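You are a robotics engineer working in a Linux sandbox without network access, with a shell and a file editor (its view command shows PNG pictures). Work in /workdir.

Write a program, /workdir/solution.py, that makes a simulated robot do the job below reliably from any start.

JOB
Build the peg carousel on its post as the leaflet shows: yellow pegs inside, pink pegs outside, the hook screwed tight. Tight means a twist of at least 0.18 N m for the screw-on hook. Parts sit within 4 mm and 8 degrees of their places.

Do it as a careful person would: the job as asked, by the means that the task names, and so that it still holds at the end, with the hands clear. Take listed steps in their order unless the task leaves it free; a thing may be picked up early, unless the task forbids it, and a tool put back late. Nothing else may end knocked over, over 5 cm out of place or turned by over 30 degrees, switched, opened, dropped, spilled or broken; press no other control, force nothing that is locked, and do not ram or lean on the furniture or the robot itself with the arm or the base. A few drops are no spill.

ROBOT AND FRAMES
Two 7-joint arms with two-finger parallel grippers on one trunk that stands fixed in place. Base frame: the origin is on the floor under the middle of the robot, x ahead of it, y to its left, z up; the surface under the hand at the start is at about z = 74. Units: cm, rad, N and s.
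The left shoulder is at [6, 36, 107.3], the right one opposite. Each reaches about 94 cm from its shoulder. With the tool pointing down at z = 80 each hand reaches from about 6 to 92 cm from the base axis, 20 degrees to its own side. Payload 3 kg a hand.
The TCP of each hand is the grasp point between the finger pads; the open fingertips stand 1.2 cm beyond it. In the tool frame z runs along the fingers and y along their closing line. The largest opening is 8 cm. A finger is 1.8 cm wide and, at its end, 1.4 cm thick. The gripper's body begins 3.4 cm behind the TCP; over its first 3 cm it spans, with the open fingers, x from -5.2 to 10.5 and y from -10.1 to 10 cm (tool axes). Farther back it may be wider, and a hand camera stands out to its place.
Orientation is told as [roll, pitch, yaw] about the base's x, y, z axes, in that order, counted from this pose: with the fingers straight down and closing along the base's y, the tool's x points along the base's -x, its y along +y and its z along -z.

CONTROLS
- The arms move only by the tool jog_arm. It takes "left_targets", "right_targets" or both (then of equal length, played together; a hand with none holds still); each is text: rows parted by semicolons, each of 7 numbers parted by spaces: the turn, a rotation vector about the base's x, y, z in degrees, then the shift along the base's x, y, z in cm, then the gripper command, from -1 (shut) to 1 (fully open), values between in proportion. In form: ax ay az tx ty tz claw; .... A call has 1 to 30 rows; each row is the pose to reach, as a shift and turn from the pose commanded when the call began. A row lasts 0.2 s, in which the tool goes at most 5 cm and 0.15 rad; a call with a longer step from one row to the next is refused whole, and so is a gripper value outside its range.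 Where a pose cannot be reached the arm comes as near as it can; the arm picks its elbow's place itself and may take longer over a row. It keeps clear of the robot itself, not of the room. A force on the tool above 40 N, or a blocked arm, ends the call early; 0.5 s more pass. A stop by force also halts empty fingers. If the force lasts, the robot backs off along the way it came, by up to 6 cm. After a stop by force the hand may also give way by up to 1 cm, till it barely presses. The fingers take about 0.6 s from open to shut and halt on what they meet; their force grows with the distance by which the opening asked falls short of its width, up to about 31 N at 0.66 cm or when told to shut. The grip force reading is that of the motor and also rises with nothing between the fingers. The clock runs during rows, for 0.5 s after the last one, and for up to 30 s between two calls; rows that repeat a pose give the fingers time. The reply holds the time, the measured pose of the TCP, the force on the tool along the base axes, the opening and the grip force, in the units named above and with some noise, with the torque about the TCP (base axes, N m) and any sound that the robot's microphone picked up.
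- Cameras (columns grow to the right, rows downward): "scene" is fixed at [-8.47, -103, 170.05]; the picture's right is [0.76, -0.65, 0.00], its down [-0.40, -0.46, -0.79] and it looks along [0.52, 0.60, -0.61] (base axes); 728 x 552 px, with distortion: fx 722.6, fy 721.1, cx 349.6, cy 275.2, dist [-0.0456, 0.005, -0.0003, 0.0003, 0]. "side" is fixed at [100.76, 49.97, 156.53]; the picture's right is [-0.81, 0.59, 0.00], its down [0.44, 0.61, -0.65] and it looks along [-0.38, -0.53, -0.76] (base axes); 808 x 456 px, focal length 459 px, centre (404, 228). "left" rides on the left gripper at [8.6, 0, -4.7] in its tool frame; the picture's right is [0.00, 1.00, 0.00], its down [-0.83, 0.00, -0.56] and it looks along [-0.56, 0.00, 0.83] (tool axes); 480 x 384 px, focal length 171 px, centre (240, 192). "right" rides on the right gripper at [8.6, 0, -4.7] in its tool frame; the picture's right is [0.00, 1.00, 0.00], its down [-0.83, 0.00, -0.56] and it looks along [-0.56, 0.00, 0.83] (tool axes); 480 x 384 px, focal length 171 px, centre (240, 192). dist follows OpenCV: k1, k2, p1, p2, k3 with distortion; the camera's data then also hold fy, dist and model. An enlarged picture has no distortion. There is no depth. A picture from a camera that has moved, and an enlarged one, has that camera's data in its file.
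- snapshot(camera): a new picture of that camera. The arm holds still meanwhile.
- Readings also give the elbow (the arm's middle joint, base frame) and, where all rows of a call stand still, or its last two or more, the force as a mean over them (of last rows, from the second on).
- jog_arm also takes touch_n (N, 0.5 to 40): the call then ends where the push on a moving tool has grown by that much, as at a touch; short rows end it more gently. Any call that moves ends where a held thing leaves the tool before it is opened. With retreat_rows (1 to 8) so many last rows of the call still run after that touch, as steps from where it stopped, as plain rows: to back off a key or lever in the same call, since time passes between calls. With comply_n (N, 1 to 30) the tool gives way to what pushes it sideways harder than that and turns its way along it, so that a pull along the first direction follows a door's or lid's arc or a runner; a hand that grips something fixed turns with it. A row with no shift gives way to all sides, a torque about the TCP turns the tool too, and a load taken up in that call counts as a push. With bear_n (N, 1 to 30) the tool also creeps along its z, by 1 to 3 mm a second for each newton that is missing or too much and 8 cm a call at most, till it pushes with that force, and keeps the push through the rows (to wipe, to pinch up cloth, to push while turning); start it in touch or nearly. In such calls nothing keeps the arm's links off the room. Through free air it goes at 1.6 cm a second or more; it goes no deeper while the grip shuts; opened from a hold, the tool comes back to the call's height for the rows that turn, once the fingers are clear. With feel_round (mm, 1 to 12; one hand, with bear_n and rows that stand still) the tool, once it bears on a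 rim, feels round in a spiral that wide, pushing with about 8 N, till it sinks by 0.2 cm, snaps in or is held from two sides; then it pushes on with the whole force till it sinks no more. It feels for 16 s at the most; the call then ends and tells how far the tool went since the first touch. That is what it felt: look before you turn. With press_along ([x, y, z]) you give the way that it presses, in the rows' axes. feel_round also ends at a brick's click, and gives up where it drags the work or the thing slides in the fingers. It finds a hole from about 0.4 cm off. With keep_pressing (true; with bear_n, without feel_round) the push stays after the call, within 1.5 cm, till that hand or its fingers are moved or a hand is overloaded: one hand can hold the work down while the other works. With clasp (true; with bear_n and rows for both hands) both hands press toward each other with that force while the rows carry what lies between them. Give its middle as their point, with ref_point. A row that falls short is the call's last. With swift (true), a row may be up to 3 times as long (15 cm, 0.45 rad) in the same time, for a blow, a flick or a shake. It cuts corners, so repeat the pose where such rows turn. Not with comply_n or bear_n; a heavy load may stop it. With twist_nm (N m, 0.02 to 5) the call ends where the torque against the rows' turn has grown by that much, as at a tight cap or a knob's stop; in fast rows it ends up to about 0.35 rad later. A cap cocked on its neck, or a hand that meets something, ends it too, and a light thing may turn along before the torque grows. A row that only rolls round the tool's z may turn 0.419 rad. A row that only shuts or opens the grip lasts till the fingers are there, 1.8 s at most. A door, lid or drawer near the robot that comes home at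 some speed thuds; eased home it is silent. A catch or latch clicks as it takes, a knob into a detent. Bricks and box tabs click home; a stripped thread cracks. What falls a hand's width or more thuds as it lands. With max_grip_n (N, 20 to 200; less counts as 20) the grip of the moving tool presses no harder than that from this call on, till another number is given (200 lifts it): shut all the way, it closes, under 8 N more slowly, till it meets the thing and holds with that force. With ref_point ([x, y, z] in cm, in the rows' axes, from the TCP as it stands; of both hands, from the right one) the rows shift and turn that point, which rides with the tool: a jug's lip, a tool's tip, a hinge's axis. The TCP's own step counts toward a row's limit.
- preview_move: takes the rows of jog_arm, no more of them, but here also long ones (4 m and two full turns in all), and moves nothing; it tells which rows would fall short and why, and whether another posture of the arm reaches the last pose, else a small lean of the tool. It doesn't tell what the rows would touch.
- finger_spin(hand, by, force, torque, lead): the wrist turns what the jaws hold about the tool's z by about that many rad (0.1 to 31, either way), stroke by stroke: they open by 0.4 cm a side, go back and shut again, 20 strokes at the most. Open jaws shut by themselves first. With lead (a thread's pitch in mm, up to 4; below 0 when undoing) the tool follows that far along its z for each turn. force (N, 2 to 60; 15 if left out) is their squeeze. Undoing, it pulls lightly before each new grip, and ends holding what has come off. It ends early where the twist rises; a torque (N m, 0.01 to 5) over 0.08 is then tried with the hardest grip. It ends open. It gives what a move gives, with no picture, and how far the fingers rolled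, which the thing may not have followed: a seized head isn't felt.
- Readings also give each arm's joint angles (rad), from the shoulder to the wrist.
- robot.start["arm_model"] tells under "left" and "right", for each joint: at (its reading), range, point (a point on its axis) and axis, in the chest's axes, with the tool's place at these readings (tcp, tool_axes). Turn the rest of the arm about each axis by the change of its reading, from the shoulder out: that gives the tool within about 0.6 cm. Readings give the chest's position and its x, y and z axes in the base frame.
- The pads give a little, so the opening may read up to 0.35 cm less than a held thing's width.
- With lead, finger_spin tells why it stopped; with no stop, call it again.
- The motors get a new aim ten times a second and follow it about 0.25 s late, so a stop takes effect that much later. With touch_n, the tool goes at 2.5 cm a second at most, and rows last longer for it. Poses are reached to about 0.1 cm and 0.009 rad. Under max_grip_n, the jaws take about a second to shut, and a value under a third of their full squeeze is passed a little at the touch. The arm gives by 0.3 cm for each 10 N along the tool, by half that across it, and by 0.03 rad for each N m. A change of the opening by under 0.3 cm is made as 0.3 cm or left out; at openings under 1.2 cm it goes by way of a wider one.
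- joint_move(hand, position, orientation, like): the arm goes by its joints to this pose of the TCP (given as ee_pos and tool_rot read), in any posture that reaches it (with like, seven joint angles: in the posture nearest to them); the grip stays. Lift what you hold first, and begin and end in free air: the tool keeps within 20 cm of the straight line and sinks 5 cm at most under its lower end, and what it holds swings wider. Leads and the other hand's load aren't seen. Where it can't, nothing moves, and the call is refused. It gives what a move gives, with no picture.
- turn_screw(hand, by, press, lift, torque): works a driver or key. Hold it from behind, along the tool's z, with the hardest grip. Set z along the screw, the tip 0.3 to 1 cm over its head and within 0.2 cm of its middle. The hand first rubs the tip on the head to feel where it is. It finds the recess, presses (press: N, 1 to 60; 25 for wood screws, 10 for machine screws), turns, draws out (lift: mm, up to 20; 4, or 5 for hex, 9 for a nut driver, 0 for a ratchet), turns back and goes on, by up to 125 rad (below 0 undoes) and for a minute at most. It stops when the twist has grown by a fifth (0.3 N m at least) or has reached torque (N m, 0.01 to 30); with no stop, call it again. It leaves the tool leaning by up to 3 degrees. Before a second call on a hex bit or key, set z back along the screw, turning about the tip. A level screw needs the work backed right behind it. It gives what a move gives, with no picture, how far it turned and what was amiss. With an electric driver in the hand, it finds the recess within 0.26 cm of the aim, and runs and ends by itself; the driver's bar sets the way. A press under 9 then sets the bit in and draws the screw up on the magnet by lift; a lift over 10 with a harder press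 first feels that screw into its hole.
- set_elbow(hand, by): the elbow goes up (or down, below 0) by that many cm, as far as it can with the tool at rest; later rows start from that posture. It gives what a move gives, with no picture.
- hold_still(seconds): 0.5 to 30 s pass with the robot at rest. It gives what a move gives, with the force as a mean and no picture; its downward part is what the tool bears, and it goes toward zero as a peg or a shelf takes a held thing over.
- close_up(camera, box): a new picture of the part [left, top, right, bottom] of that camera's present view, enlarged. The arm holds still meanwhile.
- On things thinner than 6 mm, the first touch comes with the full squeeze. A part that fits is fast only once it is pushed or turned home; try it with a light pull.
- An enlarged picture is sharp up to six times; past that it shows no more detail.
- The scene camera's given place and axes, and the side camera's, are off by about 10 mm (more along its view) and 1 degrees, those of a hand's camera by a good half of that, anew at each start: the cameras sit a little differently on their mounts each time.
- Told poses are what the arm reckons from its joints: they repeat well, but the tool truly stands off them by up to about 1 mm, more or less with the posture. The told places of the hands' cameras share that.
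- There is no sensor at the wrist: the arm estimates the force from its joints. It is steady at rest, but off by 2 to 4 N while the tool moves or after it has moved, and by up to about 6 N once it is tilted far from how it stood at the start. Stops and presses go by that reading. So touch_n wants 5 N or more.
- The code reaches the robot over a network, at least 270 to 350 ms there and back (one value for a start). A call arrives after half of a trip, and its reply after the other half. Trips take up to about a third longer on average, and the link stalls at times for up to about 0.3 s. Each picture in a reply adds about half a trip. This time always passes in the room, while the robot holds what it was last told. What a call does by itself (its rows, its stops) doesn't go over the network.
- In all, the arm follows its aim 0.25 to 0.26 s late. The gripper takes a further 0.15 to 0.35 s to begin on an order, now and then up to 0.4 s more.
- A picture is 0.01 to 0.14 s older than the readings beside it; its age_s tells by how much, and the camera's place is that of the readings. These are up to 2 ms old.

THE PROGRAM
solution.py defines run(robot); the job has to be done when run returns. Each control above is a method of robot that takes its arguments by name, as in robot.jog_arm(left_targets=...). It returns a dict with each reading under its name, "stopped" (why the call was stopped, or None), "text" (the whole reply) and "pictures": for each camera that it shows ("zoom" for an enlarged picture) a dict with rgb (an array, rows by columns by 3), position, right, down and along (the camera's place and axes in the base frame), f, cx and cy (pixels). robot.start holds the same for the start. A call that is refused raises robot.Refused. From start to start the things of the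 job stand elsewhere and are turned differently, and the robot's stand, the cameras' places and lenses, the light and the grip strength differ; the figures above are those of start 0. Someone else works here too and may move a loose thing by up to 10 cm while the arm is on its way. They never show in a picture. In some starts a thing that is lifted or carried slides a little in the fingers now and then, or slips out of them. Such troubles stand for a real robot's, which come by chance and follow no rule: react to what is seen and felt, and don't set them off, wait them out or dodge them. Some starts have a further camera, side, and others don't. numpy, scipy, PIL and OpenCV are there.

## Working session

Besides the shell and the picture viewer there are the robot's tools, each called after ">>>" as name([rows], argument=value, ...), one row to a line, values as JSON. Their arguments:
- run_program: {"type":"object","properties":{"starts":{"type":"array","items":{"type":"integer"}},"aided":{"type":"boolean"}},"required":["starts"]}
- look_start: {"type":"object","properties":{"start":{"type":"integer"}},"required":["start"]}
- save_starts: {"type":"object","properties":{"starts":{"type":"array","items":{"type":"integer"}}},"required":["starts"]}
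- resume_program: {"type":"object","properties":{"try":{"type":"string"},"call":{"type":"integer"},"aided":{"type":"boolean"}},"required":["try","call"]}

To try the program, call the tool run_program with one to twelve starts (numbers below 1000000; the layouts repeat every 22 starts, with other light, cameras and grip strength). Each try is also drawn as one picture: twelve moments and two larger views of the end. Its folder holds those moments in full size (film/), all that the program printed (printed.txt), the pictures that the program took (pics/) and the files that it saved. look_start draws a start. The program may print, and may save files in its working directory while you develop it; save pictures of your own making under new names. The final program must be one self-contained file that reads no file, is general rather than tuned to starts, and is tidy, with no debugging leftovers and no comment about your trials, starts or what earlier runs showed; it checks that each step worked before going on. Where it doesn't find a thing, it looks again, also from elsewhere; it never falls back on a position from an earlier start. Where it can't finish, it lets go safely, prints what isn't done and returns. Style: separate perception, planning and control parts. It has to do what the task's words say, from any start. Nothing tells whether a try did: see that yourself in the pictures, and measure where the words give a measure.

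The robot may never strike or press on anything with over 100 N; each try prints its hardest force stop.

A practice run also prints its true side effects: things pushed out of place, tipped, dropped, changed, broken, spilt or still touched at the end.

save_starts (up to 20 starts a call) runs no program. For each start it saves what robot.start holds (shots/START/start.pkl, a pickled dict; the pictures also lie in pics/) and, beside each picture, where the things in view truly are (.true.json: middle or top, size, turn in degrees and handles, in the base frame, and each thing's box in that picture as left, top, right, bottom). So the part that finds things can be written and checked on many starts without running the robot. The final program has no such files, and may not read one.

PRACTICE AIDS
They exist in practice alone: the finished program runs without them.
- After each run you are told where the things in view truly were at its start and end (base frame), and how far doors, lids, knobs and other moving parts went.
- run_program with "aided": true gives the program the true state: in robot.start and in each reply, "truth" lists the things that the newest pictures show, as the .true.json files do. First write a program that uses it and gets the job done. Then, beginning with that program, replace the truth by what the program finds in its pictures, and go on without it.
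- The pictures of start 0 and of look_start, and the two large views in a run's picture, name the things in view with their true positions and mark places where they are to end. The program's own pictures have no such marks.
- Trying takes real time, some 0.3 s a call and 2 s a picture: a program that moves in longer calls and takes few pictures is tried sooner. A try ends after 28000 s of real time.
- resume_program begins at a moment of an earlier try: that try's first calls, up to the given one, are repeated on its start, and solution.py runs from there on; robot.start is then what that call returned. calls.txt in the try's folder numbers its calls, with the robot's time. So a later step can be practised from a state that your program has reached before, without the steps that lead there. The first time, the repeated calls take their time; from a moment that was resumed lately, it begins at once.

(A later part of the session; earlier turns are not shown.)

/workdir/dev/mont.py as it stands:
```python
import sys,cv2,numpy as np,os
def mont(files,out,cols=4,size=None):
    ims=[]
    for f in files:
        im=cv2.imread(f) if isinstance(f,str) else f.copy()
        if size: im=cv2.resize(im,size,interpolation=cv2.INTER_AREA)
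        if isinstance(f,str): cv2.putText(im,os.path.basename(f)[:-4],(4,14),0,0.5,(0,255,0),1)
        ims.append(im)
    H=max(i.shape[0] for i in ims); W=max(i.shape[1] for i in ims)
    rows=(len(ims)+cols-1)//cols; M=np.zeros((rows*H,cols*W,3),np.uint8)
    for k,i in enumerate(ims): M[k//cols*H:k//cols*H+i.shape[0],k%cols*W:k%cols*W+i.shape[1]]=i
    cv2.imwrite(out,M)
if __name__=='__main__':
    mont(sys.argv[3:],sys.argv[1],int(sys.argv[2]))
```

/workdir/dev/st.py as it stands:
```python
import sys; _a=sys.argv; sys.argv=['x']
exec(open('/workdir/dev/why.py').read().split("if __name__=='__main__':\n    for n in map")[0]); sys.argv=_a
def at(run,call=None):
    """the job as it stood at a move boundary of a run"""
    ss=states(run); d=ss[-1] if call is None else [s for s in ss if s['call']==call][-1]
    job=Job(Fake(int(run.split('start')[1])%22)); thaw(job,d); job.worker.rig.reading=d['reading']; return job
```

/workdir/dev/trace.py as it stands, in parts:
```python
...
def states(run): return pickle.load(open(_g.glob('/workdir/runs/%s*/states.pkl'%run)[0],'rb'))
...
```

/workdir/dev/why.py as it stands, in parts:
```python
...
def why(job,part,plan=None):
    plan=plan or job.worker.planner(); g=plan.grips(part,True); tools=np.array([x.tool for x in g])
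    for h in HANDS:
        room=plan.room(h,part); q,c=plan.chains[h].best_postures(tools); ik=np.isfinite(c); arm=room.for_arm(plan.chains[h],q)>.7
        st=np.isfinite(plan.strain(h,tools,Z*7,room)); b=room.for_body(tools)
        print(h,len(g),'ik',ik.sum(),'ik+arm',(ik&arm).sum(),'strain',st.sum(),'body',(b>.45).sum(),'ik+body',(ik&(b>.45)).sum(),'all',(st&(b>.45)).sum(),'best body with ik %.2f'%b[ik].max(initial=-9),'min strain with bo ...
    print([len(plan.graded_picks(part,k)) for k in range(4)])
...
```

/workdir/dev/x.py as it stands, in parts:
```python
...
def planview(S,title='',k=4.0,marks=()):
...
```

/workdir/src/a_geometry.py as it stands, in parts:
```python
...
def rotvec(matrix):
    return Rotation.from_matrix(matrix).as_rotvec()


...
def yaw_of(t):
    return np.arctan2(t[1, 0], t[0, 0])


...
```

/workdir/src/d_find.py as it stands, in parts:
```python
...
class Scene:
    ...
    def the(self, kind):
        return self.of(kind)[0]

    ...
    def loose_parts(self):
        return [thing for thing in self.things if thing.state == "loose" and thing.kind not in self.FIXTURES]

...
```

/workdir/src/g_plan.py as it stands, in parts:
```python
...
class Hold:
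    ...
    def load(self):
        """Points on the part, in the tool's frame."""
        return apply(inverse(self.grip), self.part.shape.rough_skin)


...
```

```bash
cd /workdir; grep -n -B7 -A2 -E '!!' runs/031_start32/log.txt | cut -c1-300 | head -70; python - <<'EOF'
import pickle,numpy as np
for s in pickle.load(open('/workdir/runs/031_start32/states.pkl','rb'))[-12:]: print(s['call'],*[(np.round(s['reading'][h+'_joint angles'],1).tolist(),np.round(s['reading'][h+'_elbow']).tolist()) for h in ('left','right')])
EOF
```

```text
32-      shut 2.65 force 29.8 [-1.1  0.1  0.5]
33-      #113 see_in_hand arm agree 0.95 moved [ 0.07 -0.06  0.05] tilt 0.2 turn 0.2
34-#113 t251 r403 put_down left arm site(4, 0, 0.6) [69.92  8.07 75.46] tilt0 open4.1 cost0.32
35-      #116 see_in_hand arm agree 0.99 moved [-0.01 -0.05 -0.  ] tilt 0.2 turn 0.2
36-      #122 refit arm agree 0.99 moved [-0.09 -0.01 -0.07] tilt 1.2 turn 1.2
37-#122 t269 r422 pick left arm site(4, 0, 0.6) [ 26.03 -37.22  75.35] tilt0 open4.5 cost0.10
38-      preview left hand would fall short: row 17, 18, 19, 20 (row 17: the arm would meet the other arm; short by 1.9 cm and 0.035 rad; no clear posture reaches the last pose from here; it does with the tool turned by [-0.175, -0.192, 0.0] rad about the base axes)
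39:   !! the left hand didn't get to its goal (out of reach)
40-#126 t275 r427 pick left arm site(4, 0, 0.6) [ 26.03 -37.22  75.52] tilt15 open4.5 cost0.59
41-      #129 refit arm agree 0.99 moved [-0.   -0.02 -0.13] tilt 0.2 turn 0.2
--
119-      shut 2.65 force 30.1 [ 1.4 -0.5  3.5]
120-      #310 see_in_hand arm agree 1.00 moved [-0.08 -0.03  0.04] tilt 0.5 turn 0.5
121-#310 t618 r735 mount on hub [ 35.26 -24.48  87.22] tilt16 cost0.84
122-      #314 see_in_hand arm agree 0.90 moved [-0.1  -0.07 -0.  ] tilt 0.3 turn 0.3
123-      #316 see_in_hand arm agree 0.90 moved [0.01 0.01 0.05] tilt 0.1 turn 0.1
124-      #318 stop jog_arm stopped in row 1 (right hand): the force on the tool changed by as much as was asked; the commanded pose now lies on the row's lin ([35.3, -24.4, 89.3], [1.0, -2.0, 2.0])
125-      #320 stop jog_arm stopped in row 2 (right hand): it sank and bears again, or is held from two sides; the commanded pose is now the measured one ([35.0, -24.6, 87.7], [-0.0, -0.0, 5.0])
126:   !! the arm doesn't go on
127-#322 t642 r763 mount on hub [ 35.35 -24.42  87.21] tilt17 cost2.17
128-      #325 see_in_hand arm agree 0.88 moved [ 0.08 -0.01  0.37] tilt 4.7 turn 4.7
129-      #327 see_in_hand arm agree 0.87 moved [0.04 0.07 0.25] tilt 1.8 turn 1.8
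130-      #329 stop jog_arm stopped in row 2 (right hand): the force on the tool changed by as much as was asked; the commanded pose now lies on the row's lin ([35.4, -24.4, 88.7], [-0.0, 0.0, 2.0])
131-      #331 stop jog_arm stopped in row 2 (right hand): it sank and bears again, or is held from two sides; the commanded pose is now the measured one ([35.1, -24.7, 87.5], [1.0, -1.0, 3.0])
132-      #336 refit arm agree 0.89 moved [0.14 0.21 0.33] tilt 2.5 turn 2.5
133-      #336 refit arm agree 0.67 moved [-0.06  0.05  0.29] tilt 2.1 turn 2.2
134-      #339 refit arm agree 0.95 moved [-0.04 -0.06  0.45] tilt 3.6 turn 3.7
135-      #339 refit arm agree 0.80 moved [-0.16 -0.28  0.81] tilt 5.2 turn 5.4
136:   !! the arm isn't seen in its place
137-#339 t674 r802 search
138-      preview left hand would fall short: row 19, 20 (row 19: the arm would meet the other arm; short by 3.9 cm and 0.157 rad; no clear posture reaches the last pose from here; it does with the tool turned by [-0.244, 0.0, -0.087] rad about the base axes)
139:   !! the left hand didn't get to its goal (out of reach)
140-#349 t694 r814 search
141-      #354 refit hook agree 0.62 moved [0.53 0.14 0.01] tilt 20.2 turn 22.0
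240 ([-0.9, -0.8, -0.2, 2.6, -0.2, 1.3, -0.4], [-6.0, 25.0, 136.0]) ([0.1, -0.1, 0.5, 2.6, 0.0, 0.6, -1.0], [11.0, -32.0, 139.0])
250 ([0.0, 0.8, 0.4, 1.6, -0.4, 0.8, -0.4], [34.0, 31.0, 123.0]) ([-1.0, -0.7, -0.1, 2.6, -0.1, 1.3, -0.4], [-3.0, -24.0, 136.0])
261 ([0.6, 0.9, 0.7, 1.3, -0.5, 1.1, -0.3], [27.0, 16.0, 123.0]) ([-1.0, -0.7, -0.1, 2.6, -0.1, 1.3, -0.4], [-3.0, -24.0, 136.0])
272 ([-0.8, -0.8, -0.2, 2.6, -0.2, 1.3, -0.4], [-6.0, 26.0, 136.0]) ([-0.7, 0.1, 0.0, 2.8, 0.0, 0.3, -0.2], [14.0, -44.0, 138.0])
283 ([-0.8, -0.8, -0.2, 2.6, -0.2, 1.3, -0.4], [-6.0, 26.0, 136.0]) ([-0.3, -0.0, 0.6, 2.5, -0.0, 0.6, -2.3], [13.0, -34.0, 139.0])
291 ([-0.8, -0.8, -0.2, 2.6, -0.2, 1.3, -0.4], [-6.0, 26.0, 136.0]) ([0.8, 0.9, 0.4, 1.4, -0.4, 0.9, 0.3], [24.0, -12.0, 120.0])
302 ([-0.8, -0.8, -0.2, 2.6, -0.2, 1.3, -0.4], [-6.0, 26.0, 136.0]) ([0.1, -0.3, 0.6, 2.8, 0.3, 0.6, -2.2], [3.0, -32.0, 140.0])
310 ([-0.8, -0.8, -0.2, 2.6, -0.2, 1.3, -0.4], [-6.0, 26.0, 136.0]) ([0.9, 1.1, 0.5, 1.2, -0.6, 0.7, -2.7], [23.0, -9.0, 116.0])
322 ([-0.8, -0.8, -0.2, 2.6, -0.2, 1.3, -0.4], [-6.0, 26.0, 136.0]) ([0.4, -0.3, 0.0, 2.8, -0.0, 0.9, -0.1], [5.0, -36.0, 140.0])
339 ([-0.8, -0.8, -0.2, 2.6, -0.2, 1.3, -0.4], [-6.0, 26.0, 136.0]) ([0.7, -0.4, 0.1, 2.7, -0.4, 0.9, -1.4], [1.0, -39.0, 140.0])
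349 ([1.0, 0.3, 0.3, 2.1, -0.6, 0.9, -1.1], [13.0, 20.0, 135.0]) ([-0.5, -0.8, -0.5, 2.6, -0.4, 1.3, -0.2], [-12.0, -30.0, 134.0])
354 ([-0.1, -1.1, -0.8, 2.5, -0.7, 1.5, 0.1], [-20.0, 40.0, 127.0]) ([0.1, -0.1, -0.1, 2.7, -0.0, 1.0, 0.0], [10.0, -36.0, 140.0])
```

```bash
cd /workdir; cat src/b_shapes.py | sed -n 1,110p; ls runs/031_start32/pics/*.png | tail -16; grep -E "close_up|snapshot" runs/031_start32/calls.txt | tail -16; sed -n '100,121p' runs/031_start32/log.txt | cut -c1-200
```

```text
# ======================================================================================================================
# The things of the job, as measured. Each frame has its z up where the thing sits in the finished carousel.
# ======================================================================================================================

ARM_THICKNESS, ARM_WIDTH, ARM_END, ARM_SOCKET_TOP = 1.2, 2.7, 12.5, 2.8
ARM_HOLES = {"yellow": 5.3, "pink": 10.8}
HUB_DECK, HUB_PIN_RADIUS, HUB_PIN_TOP, HUB_SHOULDER, HUB_TOP = 2.9, 3.5, 5.6, 5.7, 7.4
PEG_LENGTH, PEG_HEAD, PEG_HEAD_RADIUS, PEG_SHANK_END = 6.9, 1.3, 1.1, 2.9
HOOK_RING_MIDDLE, HOOK_RING_RADIUS, HOOK_WIRE, HOOK_CAUGHT, HOOK_PITCH = 5.4, 1.7, 0.42, 6.5, 0.25
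POST_PLATE, POST_SHOULDER, SPIGOT_LENGTH = 1.0, 8.6, 2.15
RACK_HALF, RACK_TOP, RACK_PITCH, PEG_IN_RACK = (9.5, 7.0), 6.45, 5.0, 1.4
RACK_HOLES = [(i * RACK_PITCH, j * RACK_PITCH, RACK_TOP) for i in (-1.5, -0.5, 0.5, 1.5) for j in (-1, 0, 1)]
LEAFLET_WIDTH, LEAFLET_HEIGHT, LEAFLET_LEAN = 42.0, 29.7, 0.47

ARM = Shape([box((1.025, ARM_END), (-ARM_WIDTH / 2, ARM_WIDTH / 2), (0, ARM_THICKNESS)),
             box((-1.025, 1.025), (-0.93, 0.93), (0, ARM_SOCKET_TOP))],
            [rim(SQUARE * (0.625, 0.525), 0, 0, ARM_SOCKET_TOP),
             *(rim(polygon(20) * 0.88, x, 0, ARM_THICKNESS) for x in ARM_HOLES.values())])

HUB = Shape([lathe([(0, 1.85), (2.4, 1.85)]), lathe([(2.4, 5.1), (HUB_DECK, 5.1)], 48),
             lathe([(HUB_DECK, 1.2), (HUB_SHOULDER, 1.2)]), lathe([(HUB_SHOULDER, 0.8), (7.1, 0.8), (HUB_TOP, 0.6)]),
             *(Solid(SQUARE, [(HUB_DECK, 0.6, 0.5), (5.33, 0.6, 0.5), (HUB_PIN_TOP, 0.45, 0.35)],
                     turn(Z * k * np.pi / 3) @ pose((HUB_PIN_RADIUS, 0, 0))) for k in range(6))])

PEG = Shape([lathe([(-PEG_HEAD, PEG_HEAD_RADIUS), (-0.2, PEG_HEAD_RADIUS), (0, 0.88)]),
             lathe([(-PEG_SHANK_END, 0.78), (-PEG_HEAD, 0.78)]),
             Solid(SQUARE, [(-PEG_LENGTH, 0.3, 0.42), (-6.1, 0.59, 0.42), (-PEG_SHANK_END, 0.59, 0.42)])], rolls=True)


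def hook_shape():
    bend = np.linspace(-1.39, 3.25, 11)
    path = [(0, 0, 2.4), (0, 0, 3.5),
            *((HOOK_RING_RADIUS * np.cos(a), 0, HOOK_RING_MIDDLE + HOOK_RING_RADIUS * np.sin(a)) for a in bend)]
    return Shape([lathe([(0, 2.9), (0.5, 2.9)], 40), lathe([(0.5, 1.5), (2.2, 1.5), (2.4, 1.3)])],
                 soft=[rod(a, b, HOOK_WIRE) for a, b in zip(path, path[1:])], rolls=True)


HOOK = hook_shape()
PLATE = box((-4, 4), (-4, 4), (0, POST_PLATE))
COLUMN = [lathe([(POST_PLATE, 1.6), (POST_SHOULDER, 1.6)]),
          lathe([(POST_SHOULDER, 0.92), (POST_SHOULDER + SPIGOT_LENGTH - 0.28, 0.92), (POST_SHOULDER + SPIGOT_LENGTH, 0.7)], 6)]
POST = Shape([PLATE, box((-1.2, 1.2), (-6.2, 6.2), (0, 0.22)), *COLUMN])


def rack_shape():
    (a, b), board, floor, wall = RACK_HALF, 0.7, 0.55, 0.8
    return Shape([box((-a, a), (-b, b), (RACK_TOP - board, RACK_TOP)), box((-a, a), (-b, b), (0, floor)),
                  box((-a, wall - a), (-b, b), (floor, RACK_TOP - board)),
                  box((a - wall, a), (-b, b), (floor, RACK_TOP - board))],
                 [rim(polygon(16) * 0.86, *hole) for hole in RACK_HOLES], 0.4)


RACK = rack_shape()
LEAFLET = Shape([box((0, 0.2), (-LEAFLET_WIDTH / 2, LEAFLET_WIDTH / 2), (0, LEAFLET_HEIGHT), turn(Y * LEAFLET_LEAN))],
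                spacing=0.8)


@dataclass
class Fitting:
    """How parts of one kind go on their carrier: the places there, how far they slide on, and the most lean of the hand."""
    carrier: str
    places: list
    entry: float
    spins: np.ndarray
    lean: float
    push: float = 12.0


def peg_fitting(colour):
    return Fitting("arm", [pose((ARM_HOLES[colour], 0, ARM_THICKNESS + PEG_HEAD))], PEG_LENGTH - PEG_HEAD, all_round(24), 0.55)


FITTINGS = {
    "hub": Fitting("post", [pose(Z * POST_SHOULDER) @ turn(Z * np.pi / 6)], SPIGOT_LENGTH, all_round(6), 0.85),
    "arm": Fitting("hub", [turn(Z * angle) @ pose((HUB_PIN_RADIUS, 0, HUB_DECK)) for angle in all_round(6)],
                   HUB_PIN_TOP - HUB_DECK, np.zeros(1), 0.85),
    "hook": Fitting("hub", [pose(Z * HOOK_CAUGHT)], HUB_TOP - HOOK_CAUGHT, all_round(24), 0.15),
    "yellow peg": peg_fitting("yellow"),
    "pink peg": peg_fitting("pink"),
}

# The gripper, in its tool frame.
FINGER_REACH, FINGER_HALF_WIDTH, MAX_OPENING = 1.2, 0.9, 8.0
CAMERA_MOUNT = pose((8.6, 0, -4.7), frame((-0.56, 0, 0.83), Y))
PALM_SOLIDS = [Solid(SQUARE, [(-12.4, 3.2, 10.3), (-9.0, 3.2, 10.3), (-3.4, 1.9, 10.2)]),
               box((-5.25, -2.0), (-1.6, 1.6), (-8.1, -4.45)),
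               lathe([(-25.0, 4.7), (-10.6, 4.7)], 10),
               box((-3.8, 3.8), (-9.7, 0), (-15.6, -11.0))]
CAMERA_SOLIDS = [box((-1.45, 1.45), (-1.45, 1.45), (-3.0, -0.3), CAMERA_MOUNT), rod((3, 0, -9.3), (8.5, 0, -7.2), 0.7, 6)]


def finger_solid(opening, side):
    outline = np.array([(1, 0), (1, 1), (-1, 1), (-1, 0)])
    levels = [(-3.4, 1.08, 2.56), (-2.15, 1.05, 2.56), (FINGER_REACH, FINGER_HALF_WIDTH, 1.42)]
    return Solid(outline, levels, turn(Z * np.pi * (side < 0)) @ pose((0, opening / 2, 0)))


FINGER = Shape([finger_solid(0, 1)])
GRIPPER_BODY = Shape(PALM_SOLIDS + CAMERA_SOLIDS, spacing=0.7)


@lru_cache(None)
def _gripper_shape(opening, with_camera):
    return Shape([finger_solid(opening, 1), finger_solid(opening, -1), *PALM_SOLIDS, *CAMERA_SOLIDS * with_camera], spacing=0.6)


def gripper_shape(opening, with_camera=True):
    return _gripper_shape(round(float(opening), 1), with_camera)
runs/031_start32/pics/318_zoom.png
runs/031_start32/pics/324_zoom.png
runs/031_start32/pics/327_zoom.png
runs/031_start32/pics/332_zoom.png
runs/031_start32/pics/336_zoom.png
runs/031_start32/pics/338_zoom.png
runs/031_start32/pics/344_zoom.png
runs/031_start32/pics/347_zoom.png
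runs/031_start32/pics/352_zoom.png
runs/031_start32/pics/357_zoom.png
runs/031_start32/pics/359_zoom.png
runs/031_start32/pics/368_zoom.png
runs/031_start32/pics/370_zoom.png
runs/031_start32/pics/380_zoom.png
runs/031_start32/pics/383_zoom.png
runs/031_start32/pics/399_right.png
276 563.9 s close_up
282 572.5 s close_up
285 580.2 s close_up
290 587.5 s close_up
293 592.8 s close_up
295 594.6 s close_up
301 603.5 s close_up
304 610.7 s close_up
309 618.5 s close_up
313 628.3 s close_up
315 630.0 s close_up
324 644.1 s close_up
326 645.8 s close_up
335 668.4 s close_up
338 674.4 s close_up
352 706.3 s snapshot
      #267 refit arm agree 0.98 moved [-0.08 -0.11 -0.14] tilt 0.7 turn 0.8
      shut 2.65 force 30.2 [ 1.6 -0.5  1.4]
      #272 see_in_hand arm agree 0.94 moved [-0.08 -0.08 -0.01] tilt 0.5 turn 0.5
#272 t554 r675 mount on hub [ 49.53 -23.7   86.81] tilt2 cost0.28
      #275 see_in_hand arm agree 0.96 moved [-0.12 -0.1   0.02] tilt 0.1 turn 0.5
      #277 see_in_hand arm agree 0.99 moved [ 0.06  0.02 -0.01] tilt 0.2 turn 0.5
      #283 refit arm agree 1.00 moved [-0.06  0.04  0.07] tilt 2.7 turn 2.7
#283 t572 r696 pick right arm site(4, 0, 0.6) [37.49 29.93 75.35] tilt0 open3.8 cost0.09
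      #286 refit arm agree 0.99 moved [-0.02 -0.1  -0.09] tilt 0.2 turn 0.2
      shut 2.65 force 29.7 [-0.4 -0.9  2.1]
      #291 see_in_hand arm agree 0.99 moved [ 0.01  0.01 -0.05] tilt 0.6 turn 0.6
#291 t587 r707 mount on hub [ 36.62 -16.13  86.86] tilt2 cost0.57
      #294 see_in_hand arm agree 1.00 moved [-0.05  0.07  0.02] tilt 0.1 turn 0.1
      #294 refit hub agree 0.93 moved [-0.03 -0.09  0.01] tilt 0.3 turn 0.3
      #296 see_in_hand arm agree 0.99 moved [0.   0.02 0.03] tilt 0.1 turn 0.1
      #296 refit hub agree 0.94 moved [0.02 0.03 0.01] tilt 0.3 turn 0.3
      #302 refit arm agree 0.96 moved [-0.07 -0.03 -0.01] tilt 1.8 turn 1.9
#302 t603 r725 pick right arm site(5.5, 0, 0.6) [35.82 38.83 75.52] tilt15 open4.5 cost0.42
      #305 refit arm agree 0.99 moved [-0.1   0.04 -0.1 ] tilt 0.5 turn 0.5
      shut 2.65 force 30.1 [ 1.4 -0.5  3.5]
      #310 see_in_hand arm agree 1.00 moved [-0.08 -0.03  0.04] tilt 0.5 turn 0.5
#310 t618 r735 mount on hub [ 35.26 -24.48  87.22] tilt16 cost0.84
```

```bash
cd /workdir; p=runs/031_start32/pics; python dev/mont.py pics/m.png 3 $p/357_zoom.png $p/359_zoom.png $p/368_zoom.png $p/370_zoom.png $p/380_zoom.png $p/383_zoom.png; python -c "
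import cv2; print(cv2.imread('/workdir/pics/m.png').shape)"
```

```text
(768, 1440, 3)
```

View /workdir/pics/m.png

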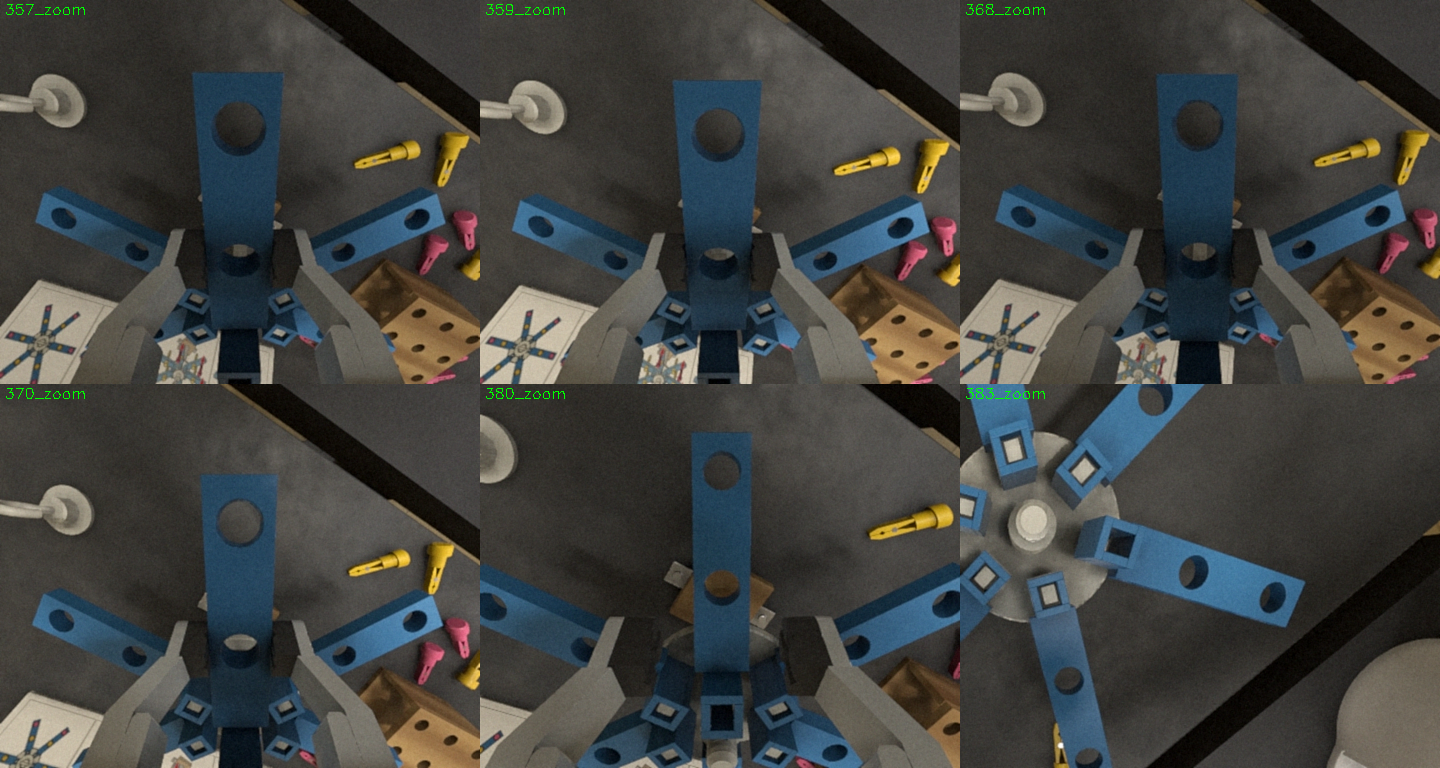

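```bash
cd /workdir; cat > /tmp/a.py <<'EOF'
exec(open('/workdir/dev/st.py').read())
for s in states('031_start32'):
    for k,a,st in s['things']:
        if k=='hub' and st=='mounted': print(s['call'],a[:3,3],'yaw %.1f'%np.degrees(yaw_of(a)),'tilt',np.degrees(a[:2,2]), s['hold'] and (s['hold'][0],s['hold'][3][:3,3],s['hold'][3][:3,0]))
print([a[:3,3] for k,a,st in s['things'] if k=='post'], {h:(c[0][:3,3],np.degrees(rotvec(c[0][:3,:3]))) for h,c in s['cams'].items()})
EOF
python /tmp/a.py; grep -h -A4 " mount on hub" runs/031_start*/log.txt | grep -E "mount on|refit hub|stop" | cut -c1-120 | awk '/mount on/{if(l)print l; l=$0; next}{l=l" |"$2" "$3}END{print l}' | cut -c1-150
```

```text
179 [ 43.06 -20.    82.41] yaw -29.6 tilt [ 0.06 -0.08] None
190 [ 43.06 -20.    82.41] yaw -29.6 tilt [ 0.06 -0.08] ('right', array([3.93, 0.03, 1.69]), array([-0.96,  0.02, -0.28]))
204 [ 43.06 -20.    82.41] yaw -29.6 tilt [ 0.06 -0.08] ('left', array([11.47,  0.09,  1.38]), array([ 0.86, -0.  , -0.5 ]))
218 [ 42.97 -20.07  82.45] yaw -29.7 tilt [0.13 0.11] None
228 [ 42.97 -20.07  82.45] yaw -29.7 tilt [0.13 0.11] ('right', array([3.93, 0.09, 1.52]), array([-1.,  0., -0.]))
240 [ 43.01 -19.94  82.48] yaw -30.0 tilt [0.99 0.22] None
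250 [ 43.01 -19.94  82.48] yaw -30.0 tilt [0.99 0.22] ('left', array([ 3.97, -0.01,  1.34]), array([-1.  , -0.01,  0.02]))
261 [ 43.05 -19.97  82.51] yaw -30.0 tilt [1.02 1.14] None
272 [ 43.05 -19.97  82.51] yaw -30.0 tilt [1.02 1.14] ('right', array([ 3.96, -0.11,  1.44]), array([1.  , 0.  , 0.01]))
283 [ 43.05 -19.97  82.51] yaw -30.0 tilt [1.02 1.14] None
291 [ 43.05 -19.97  82.51] yaw -30.0 tilt [1.02 1.14] ('right', array([ 4.  , -0.  ,  1.41]), array([-1.  ,  0.  ,  0.01]))
302 [ 43.03 -20.03  82.54] yaw -29.9 tilt [1.17 0.62] None
310 [ 43.03 -20.03  82.54] yaw -29.9 tilt [1.17 0.62] ('right', array([ 5.56, -0.06,  1.57]), array([ 0.97, -0.  ,  0.26]))
322 [ 43.03 -20.03  82.54] yaw -29.9 tilt [1.17 0.62] ('right', array([ 5.45, -0.06,  1.56]), array([ 0.96, -0.  ,  0.26]))
339 [ 43.03 -20.03  82.54] yaw -29.9 tilt [1.17 0.62] None
349 [ 43.03 -20.03  82.54] yaw -29.9 tilt [1.17 0.62] None
354 [ 43.03 -20.03  82.54] yaw -29.9 tilt [1.17 0.62] None
[array([ 43.07, -20.01,  74.  ])] {'left': (array([-0.04, -0.08, -0.06]), array([ 0.62, -0.63,  0.05])), 'right': (array([0.02, 0.32, 1.  ]), array([-0.81,  0.25,  0.16]))}
#323 t638 r710 mount on hub [63.01 -7.33 86.84] tilt0 cost0.12 |refit hub |refit hub
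#342 t670 r739 mount on hub [ 62.92 -23.82  86.84] tilt0 cost0.03
#373 t725 r780 mount on hub [ 53.35 -20.43  86.75] tilt0 cost0.03
#392 t753 r804 mount on hub [ 70.78 -19.48  86.72] tilt1 cost0.07
#411 t786 r834 mount on hub [ 55.15 -10.41  86.8 ] tilt0 cost0.09
#414 t792 r841 mount on hub [ 55.22 -10.45  87.11] tilt2 cost0.13
#434 t824 r872 mount on hub [ 70.72 -10.47  87.06] tilt15 cost0.64
#472 t902 r948 mount on hub [ 62.96 -14.88  95.73] tilt0 cost0.02
#194 t376 r501 mount on hub [ 57.92 -12.54  86.77] tilt0 cost0.13 |refit hub |refit hub
#216 t412 r531 mount on hub [58.09  2.46 86.84] tilt0 cost0.07 |refit hub |refit hub
#235 t442 r558 mount on hub [64.56 -1.45 86.85] tilt1 cost0.13 |refit hub |refit hub
#254 t470 r582 mount on hub [51.62 -1.22 86.84] tilt1 cost0.11 |refit hub |refit hub
#274 t504 r610 mount on hub [64.42 -8.68 86.8 ] tilt0 cost0.13 |refit hub |refit hub
#293 t532 r635 mount on hub [50.14 -9.54 86.89] tilt1 cost0.04
#326 t588 r698 mount on hub [57.81 -4.82 95.82] tilt2 cost0.06
#327 t648 r721 mount on hub [ 50.21 -29.54  86.82] tilt0 cost0.03
#346 t676 r746 mount on hub [ 58.16 -36.01  86.84] tilt0 cost0.03
#365 t706 r771 mount on hub [ 64.44 -21.21  86.8 ] tilt0 cost0.07 |refit hub |refit hub
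#384 t735 r796 mount on hub [ 65.87 -29.44  86.93] tilt1 cost0.07
#404 t768 r827 mount on hub [ 50.08 -20.55  86.86] tilt1 cost0.08
#423 t796 r857 mount on hub [ 57.92 -17.61  86.99] tilt0 cost0.08 |refit hub |refit hub
#473 t902 r974 mount on hub [ 58.08 -25.07  95.74] tilt1 cost0.03
#214 t435 r538 mount on hub [ 69.39 -16.45  86.78] tilt0 cost0.07 |refit hub |refit hub
#236 t479 r573 mount on hub [63.03 -8.85 86.79] tilt1 cost0.04
#257 t520 r606 mount on hub [ 69.46 -23.63  86.72] tilt1 cost0.11 |refit hub |refit hub
#278 t553 r637 mount on hub [ 56.6  -15.96  86.75] tilt1 cost0.15 |refit hub |refit hub
#297 t590 r676 mount on hub [ 63.12 -28.85  86.99] tilt2 cost0.02
#316 t623 r707 mount on hub [ 55.21 -24.43  87.08] tilt2 cost0.03
#368 t744 r839 mount on hub [ 63.14 -19.41  95.98] tilt2 cost0.03
#179 t386 r486 mount on hub [ 53.02 -17.51  86.75] tilt0 cost0.10 |refit hub |refit hub
#201 t425 r518 mount on hub [ 45.19 -14.44  86.69] tilt0 cost0.04
#223 t466 r551 mount on hub [ 59.45 -13.78  86.79] tilt0 cost0.11 |refit hub |refit hub
#245 t505 r582 mount on hub [53.03 -2.51 86.79] tilt1 cost0.14 |refit hub |refit hub
#264 t538 r612 mount on hub [45.32 -5.39 86.99] tilt1 cost0.11
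#283 t571 r638 mount on hub [59.52 -6.5  86.97] tilt1 cost0.09 |refit hub |refit hub
#317 t633 r706 mount on hub [ 53.02 -10.21  95.85] tilt0 cost0.04
#204 t420 r557 mount on hub [ 55.93 -12.35  86.69] tilt30 cost0.61 |refit hub |refit hub
#228 t468 r597 mount on hub [ 42.85 -12.64  86.86] tilt0 cost0.09 |refit hub |refit hub
#250 t510 r633 mount on hub [ 43.08 -27.39  86.75] tilt1 cost0.13 |refit hub |refit hub
#272 t554 r675 mount on hub [ 49.53 -23.7   86.81] tilt2 cost0.28
#291 t587 r707 mount on hub [ 36.62 -16.13  86.86] tilt2 cost0.57 |refit hub |refit hub
#310 t618 r735 mount on hub [ 35.26 -24.48  87.22] tilt16 cost0.84 |stop jog_arm |stop jog_arm
#322 t642 r763 mount on hub [ 35.35 -24.42  87.21] tilt17 cost2.17 |stop jog_arm |stop jog_arm
#233 t461 r572 mount on hub [43.13 17.48 86.77] tilt0 cost0.10 |refit hub |refit hub
#256 t504 r604 mount on hub [50.86 14.39 86.98] tilt1 cost0.07
#275 t534 r631 mount on hub [43.01  2.54 86.82] tilt1 cost0.09 |refit hub |refit hub
#294 t561 r658 mount on hub [52.53  4.25 86.87] tilt1 cost0.13
#316 t591 r684 mount on hub [36.62  6.68 87.22] tilt3 cost0.20 |refit hub |refit hub
#335 t619 r710 mount on hub [36.78 13.86 87.09] tilt1 cost0.47 |refit hub |refit hub
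#373 t692 r779 mount on hub [42.9  10.09 95.83] tilt5 cost0.13 |stop jog_arm
```

```bash
cd /workdir; cat dev/ends.py; grep -E "^#|!!" runs/031_start26/log.txt | tail -22 | cut -c1-170; cat > /tmp/a.py <<'EOF'
exec(open('/workdir/dev/st.py').read())
j=at('031_start26'); S=j.scene
for p in S.loose_parts(): print(p.kind,p.middle,p.at[:3,2]); why(j,p)
j0=at('031_start26',states('031_start26')[1]['call'])
cv2.imwrite('/workdir/pics/m.png',np.hstack([planview(j0.scene),planview(S)]))
print(S.the('rack').at[:3,3],np.degrees(yaw_of(S.the('rack').at)),S.the('leaflet').at[:3,3])
EOF
python /tmp/a.py
```

```text
import sys; ns=[int(a) for a in sys.argv[1:]]; sys.argv=['x']
exec(open('/workdir/dev/plansim.py').read().split("if __name__")[0])
ims=[]
for n in ns:
    job=ended(n); kind=next((k for k in job.STEPS if job.left(k)),None); ps=job.scene.of(kind,'loose') if kind else []
    print(n,kind,[(p.middle.round(1).tolist(),p.at[:3,2].round(2).tolist()) for p in ps]); ims.append(planview(job.scene,'%d %s'%(n,kind),marks=[p.middle for p in ps]))
mont(ims,'/workdir/pics/m.png',2)
#1065 t2265 r2435 push right pink peg [62.83 -5.89 74.84] from [55.79 -3.11 79.91] by [4.79 0.   0.  ] tilt34 cost3.30
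#1076 t2299 r2461 search
#1079 t2306 r2490 push right pink peg [64.14 -4.84 74.84] from [59.8  -2.25 80.56] by [5.56 0.   0.  ] tilt23 cost3.09
#1090 t2337 r2516 search
#1093 t2341 r2536 push right pink peg [66.27 -3.73 74.83] from [68.25 -0.95 80.57] by [-13.91  -0.01   0.  ] tilt23 cost3.78
#1104 t2374 r2565 search
#1107 t2378 r2588 push right pink peg [60.9  -5.72 74.84] from [61.61 -1.9  80.25] by [-8.7  -3.61  0.  ] tilt34 cost3.44
#1118 t2416 r2618 search
#1121 t2421 r2630 push right pink peg [57.55 -9.55 74.83] from [54.95 -8.43 79.38] by [-7.6  18.31  0.  ] tilt46 cost1.97
#1133 t2451 r2655 search
#1136 t2456 r2664 mount on arm [ 50.19 -26.78  88.  ] tilt1 cost0.03
#1147 t2474 r2697 pick left pink peg site(0, 0, -2.75) [50.39  8.35 75.68] tilt15 open3.4 cost0.18
#1157 t2498 r2712 hand_over to right [0.   0.   0.22] [61.75 11.11 92.56]
#1172 t2529 r2736 mount on arm [ 75.61 -26.64  88.23] tilt14 cost0.29
#1185 t2553 r2768 pick left pink peg site(0, 0, -0.6) [63.32 -5.85 87.97] tilt0 open4.0 cost0.19
#1196 t2585 r2790 push left pink peg [79.89  4.42 74.84] from [79.16  9.34 81.09] by [ 0.01 -9.14  0.  ] tilt13 cost3.17
#1207 t2610 r2810 search
#1214 t2629 r2829 push left pink peg [82.22  1.88 74.83] from [83.05  7.23 81.02] by [-3.33 -8.07  0.  ] tilt13 cost2.82
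#1229 t2666 r2859 search
#1236 t2684 r2878 push left pink peg [79.34 -5.6  74.84] from [80.25 -0.23 81.09] by [-1.81 -4.37  0.  ] tilt13 cost3.04
#1251 t2720 r2908 search
#1258 t2740 r2930 mount on arm [63.39 -5.73 87.79] tilt1 cost0.03
pink peg [78.05 -9.38 74.83] [0.32 0.94 0.12]
left 306 ik 24 ik+arm 4 strain 4 body 5 ik+body 1 all 0 best body with ik 0.80 min strain with body 0.29
right 306 ik 175 ik+arm 43 strain 43 body 5 ik+body 3 all 3 best body with ik 0.80 min strain with body 0.07
[0, 0, 0, 0]
[68.47  9.94 74.04] 0.04812482322649641 [ 87.7  -10.18  74.  ]
```

View /workdir/pics/m.png

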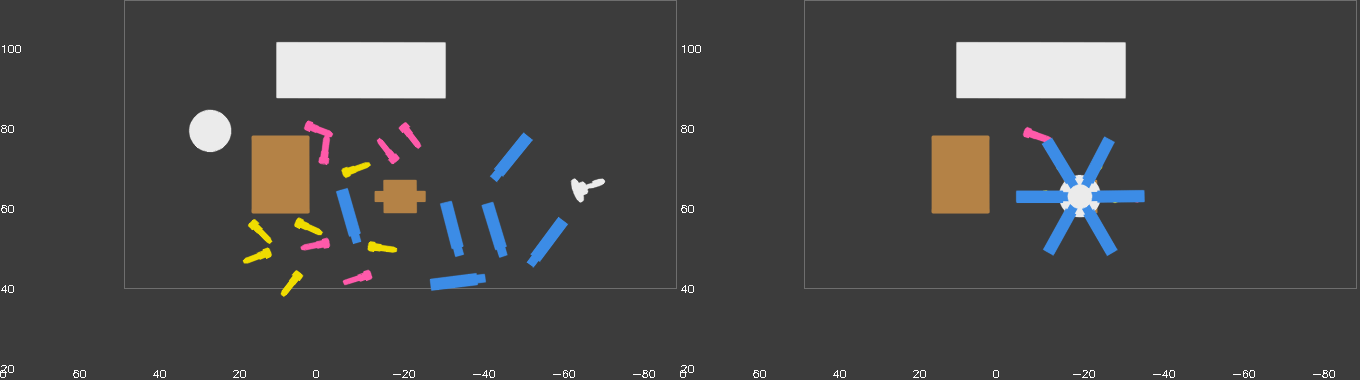

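```bash
cd /workdir; tail -22 runs/031_start25/log.txt | cut -c1-150; grep -B4 -A3 "hook can't" runs/031_start26/log.txt | cut -c1-150;  ls runs/031_start25/pics/*.png | tail -8; grep -E "close_up|snapshot" runs/031_start25/calls.txt | tail -8
```

```text
      #1245 refit arm agree 0.93 moved [-0.02 -0.08 -0.  ] tilt 0.1 turn 0.1
      #1245 refit yellow peg agree 0.75 moved [ 0.27 -0.02  0.08] tilt 1.7 turn 123.5
      #1245 refit pink peg agree 0.96 moved [ 0.14 -0.06  0.01] tilt 1.3 turn 4.1
      #1246 refit arm agree 0.92 moved [-0.06 -0.13 -0.  ] tilt 0.1 turn 2.7
      #1246 refit yellow peg agree 0.72 moved [-0.15 -0.27  0.13] tilt 1.6 turn 46.7
      #1246 refit pink peg agree 0.82 moved [-0.39 -0.58  0.16] tilt 0.6 turn 56.8
      #1247 refit arm agree 0.89 moved [ 0.04 -0.08 -0.  ] tilt 0.1 turn 1.1
      #1247 refit yellow peg agree 0.66 moved [ 0.15 -0.42  0.13] tilt 0.9 turn 43.5
      #1247 refit yellow peg agree 0.66 moved [-0.06 -0.23  0.17] tilt 1.1 turn 3.3
      #1247 refit pink peg agree 0.91 moved [ 0.22 -0.38  0.09] tilt 0.4 turn 51.8
      #1248 refit arm agree 0.92 moved [-0.14 -0.01 -0.  ] tilt 0.1 turn 2.9
      #1248 refit yellow peg agree 0.86 moved [0.14 0.03 0.13] tilt 0.9 turn 4.2
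      #1248 refit pink peg agree 0.83 moved [-0.38  0.15  0.18] tilt 0.6 turn 19.7
      #1252 refit arm agree 0.90 moved [ 0.18  0.03 -0.  ] tilt 0.1 turn 2.1
      #1252 refit yellow peg agree 0.69 moved [ 0.39 -0.11  0.13] tilt 1.1 turn 138.4
      #1252 refit pink peg agree 0.80 moved [ 0.29 -0.17  0.16] tilt 1.3 turn 1.8
      #1252 refit yellow peg agree 0.66 moved [ 0.15 -0.42  0.13] tilt 0.9 turn 43.5
      #1252 refit yellow peg agree 0.66 moved [-0.06 -0.23  0.17] tilt 1.1 turn 3.3
      #1255 refit yellow peg agree 0.68 moved [ 0.2  -0.39  0.11] tilt 0.6 turn 42.1
      #1255 refit yellow peg agree 0.68 moved [-0.02 -0.23  0.19] tilt 0.6 turn 87.7
   !! the yellow peg isn't seen in its place
#1255 t2569 r2613 search
      #321 see_in_hand arm agree 0.95 moved [-0.01  0.04  0.03] tilt 0.2 turn 0.2
      #327 refit arm agree 1.00 moved [ 0.04 -0.    0.11] tilt 2.8 turn 2.8
#327 t640 r731 pick right hook site(0, 0, 6.8500000000000005) [ 66.72 -70.25  75.59] tilt30 open2.6 cost0.83
      #330 refit hook agree 0.79 moved [ 0.35 -0.12 -0.03] tilt 2.2 turn 3.7
   !! the hook can't be gripped as planned
#330 t652 r744 pick right hook site(0, 0, 0.25) [ 64.83 -64.38  77.83] tilt9 open7.6 cost1.00
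      #333 refit hook agree 0.86 moved [-0.38  0.16 -0.15] tilt 1.7 turn 13.0
      shut 5.59 force 24.1 [-0.1 -1.5  0.4]
runs/031_start25/pics/964_left.png
runs/031_start25/pics/968_zoom.png
runs/031_start25/pics/970_zoom.png
runs/031_start25/pics/976_zoom.png
runs/031_start25/pics/980_zoom.png
runs/031_start25/pics/985_zoom.png
runs/031_start25/pics/992_zoom.png
runs/031_start25/pics/993_zoom.png
1245 2556.6 s close_up
1246 2557.5 s close_up
1247 2558.4 s close_up
1248 2559.4 s close_up
1251 2564.9 s snapshot
1252 2565.3 s close_up
1255 2569.0 s close_up
1258 2576.1 s snapshot
```

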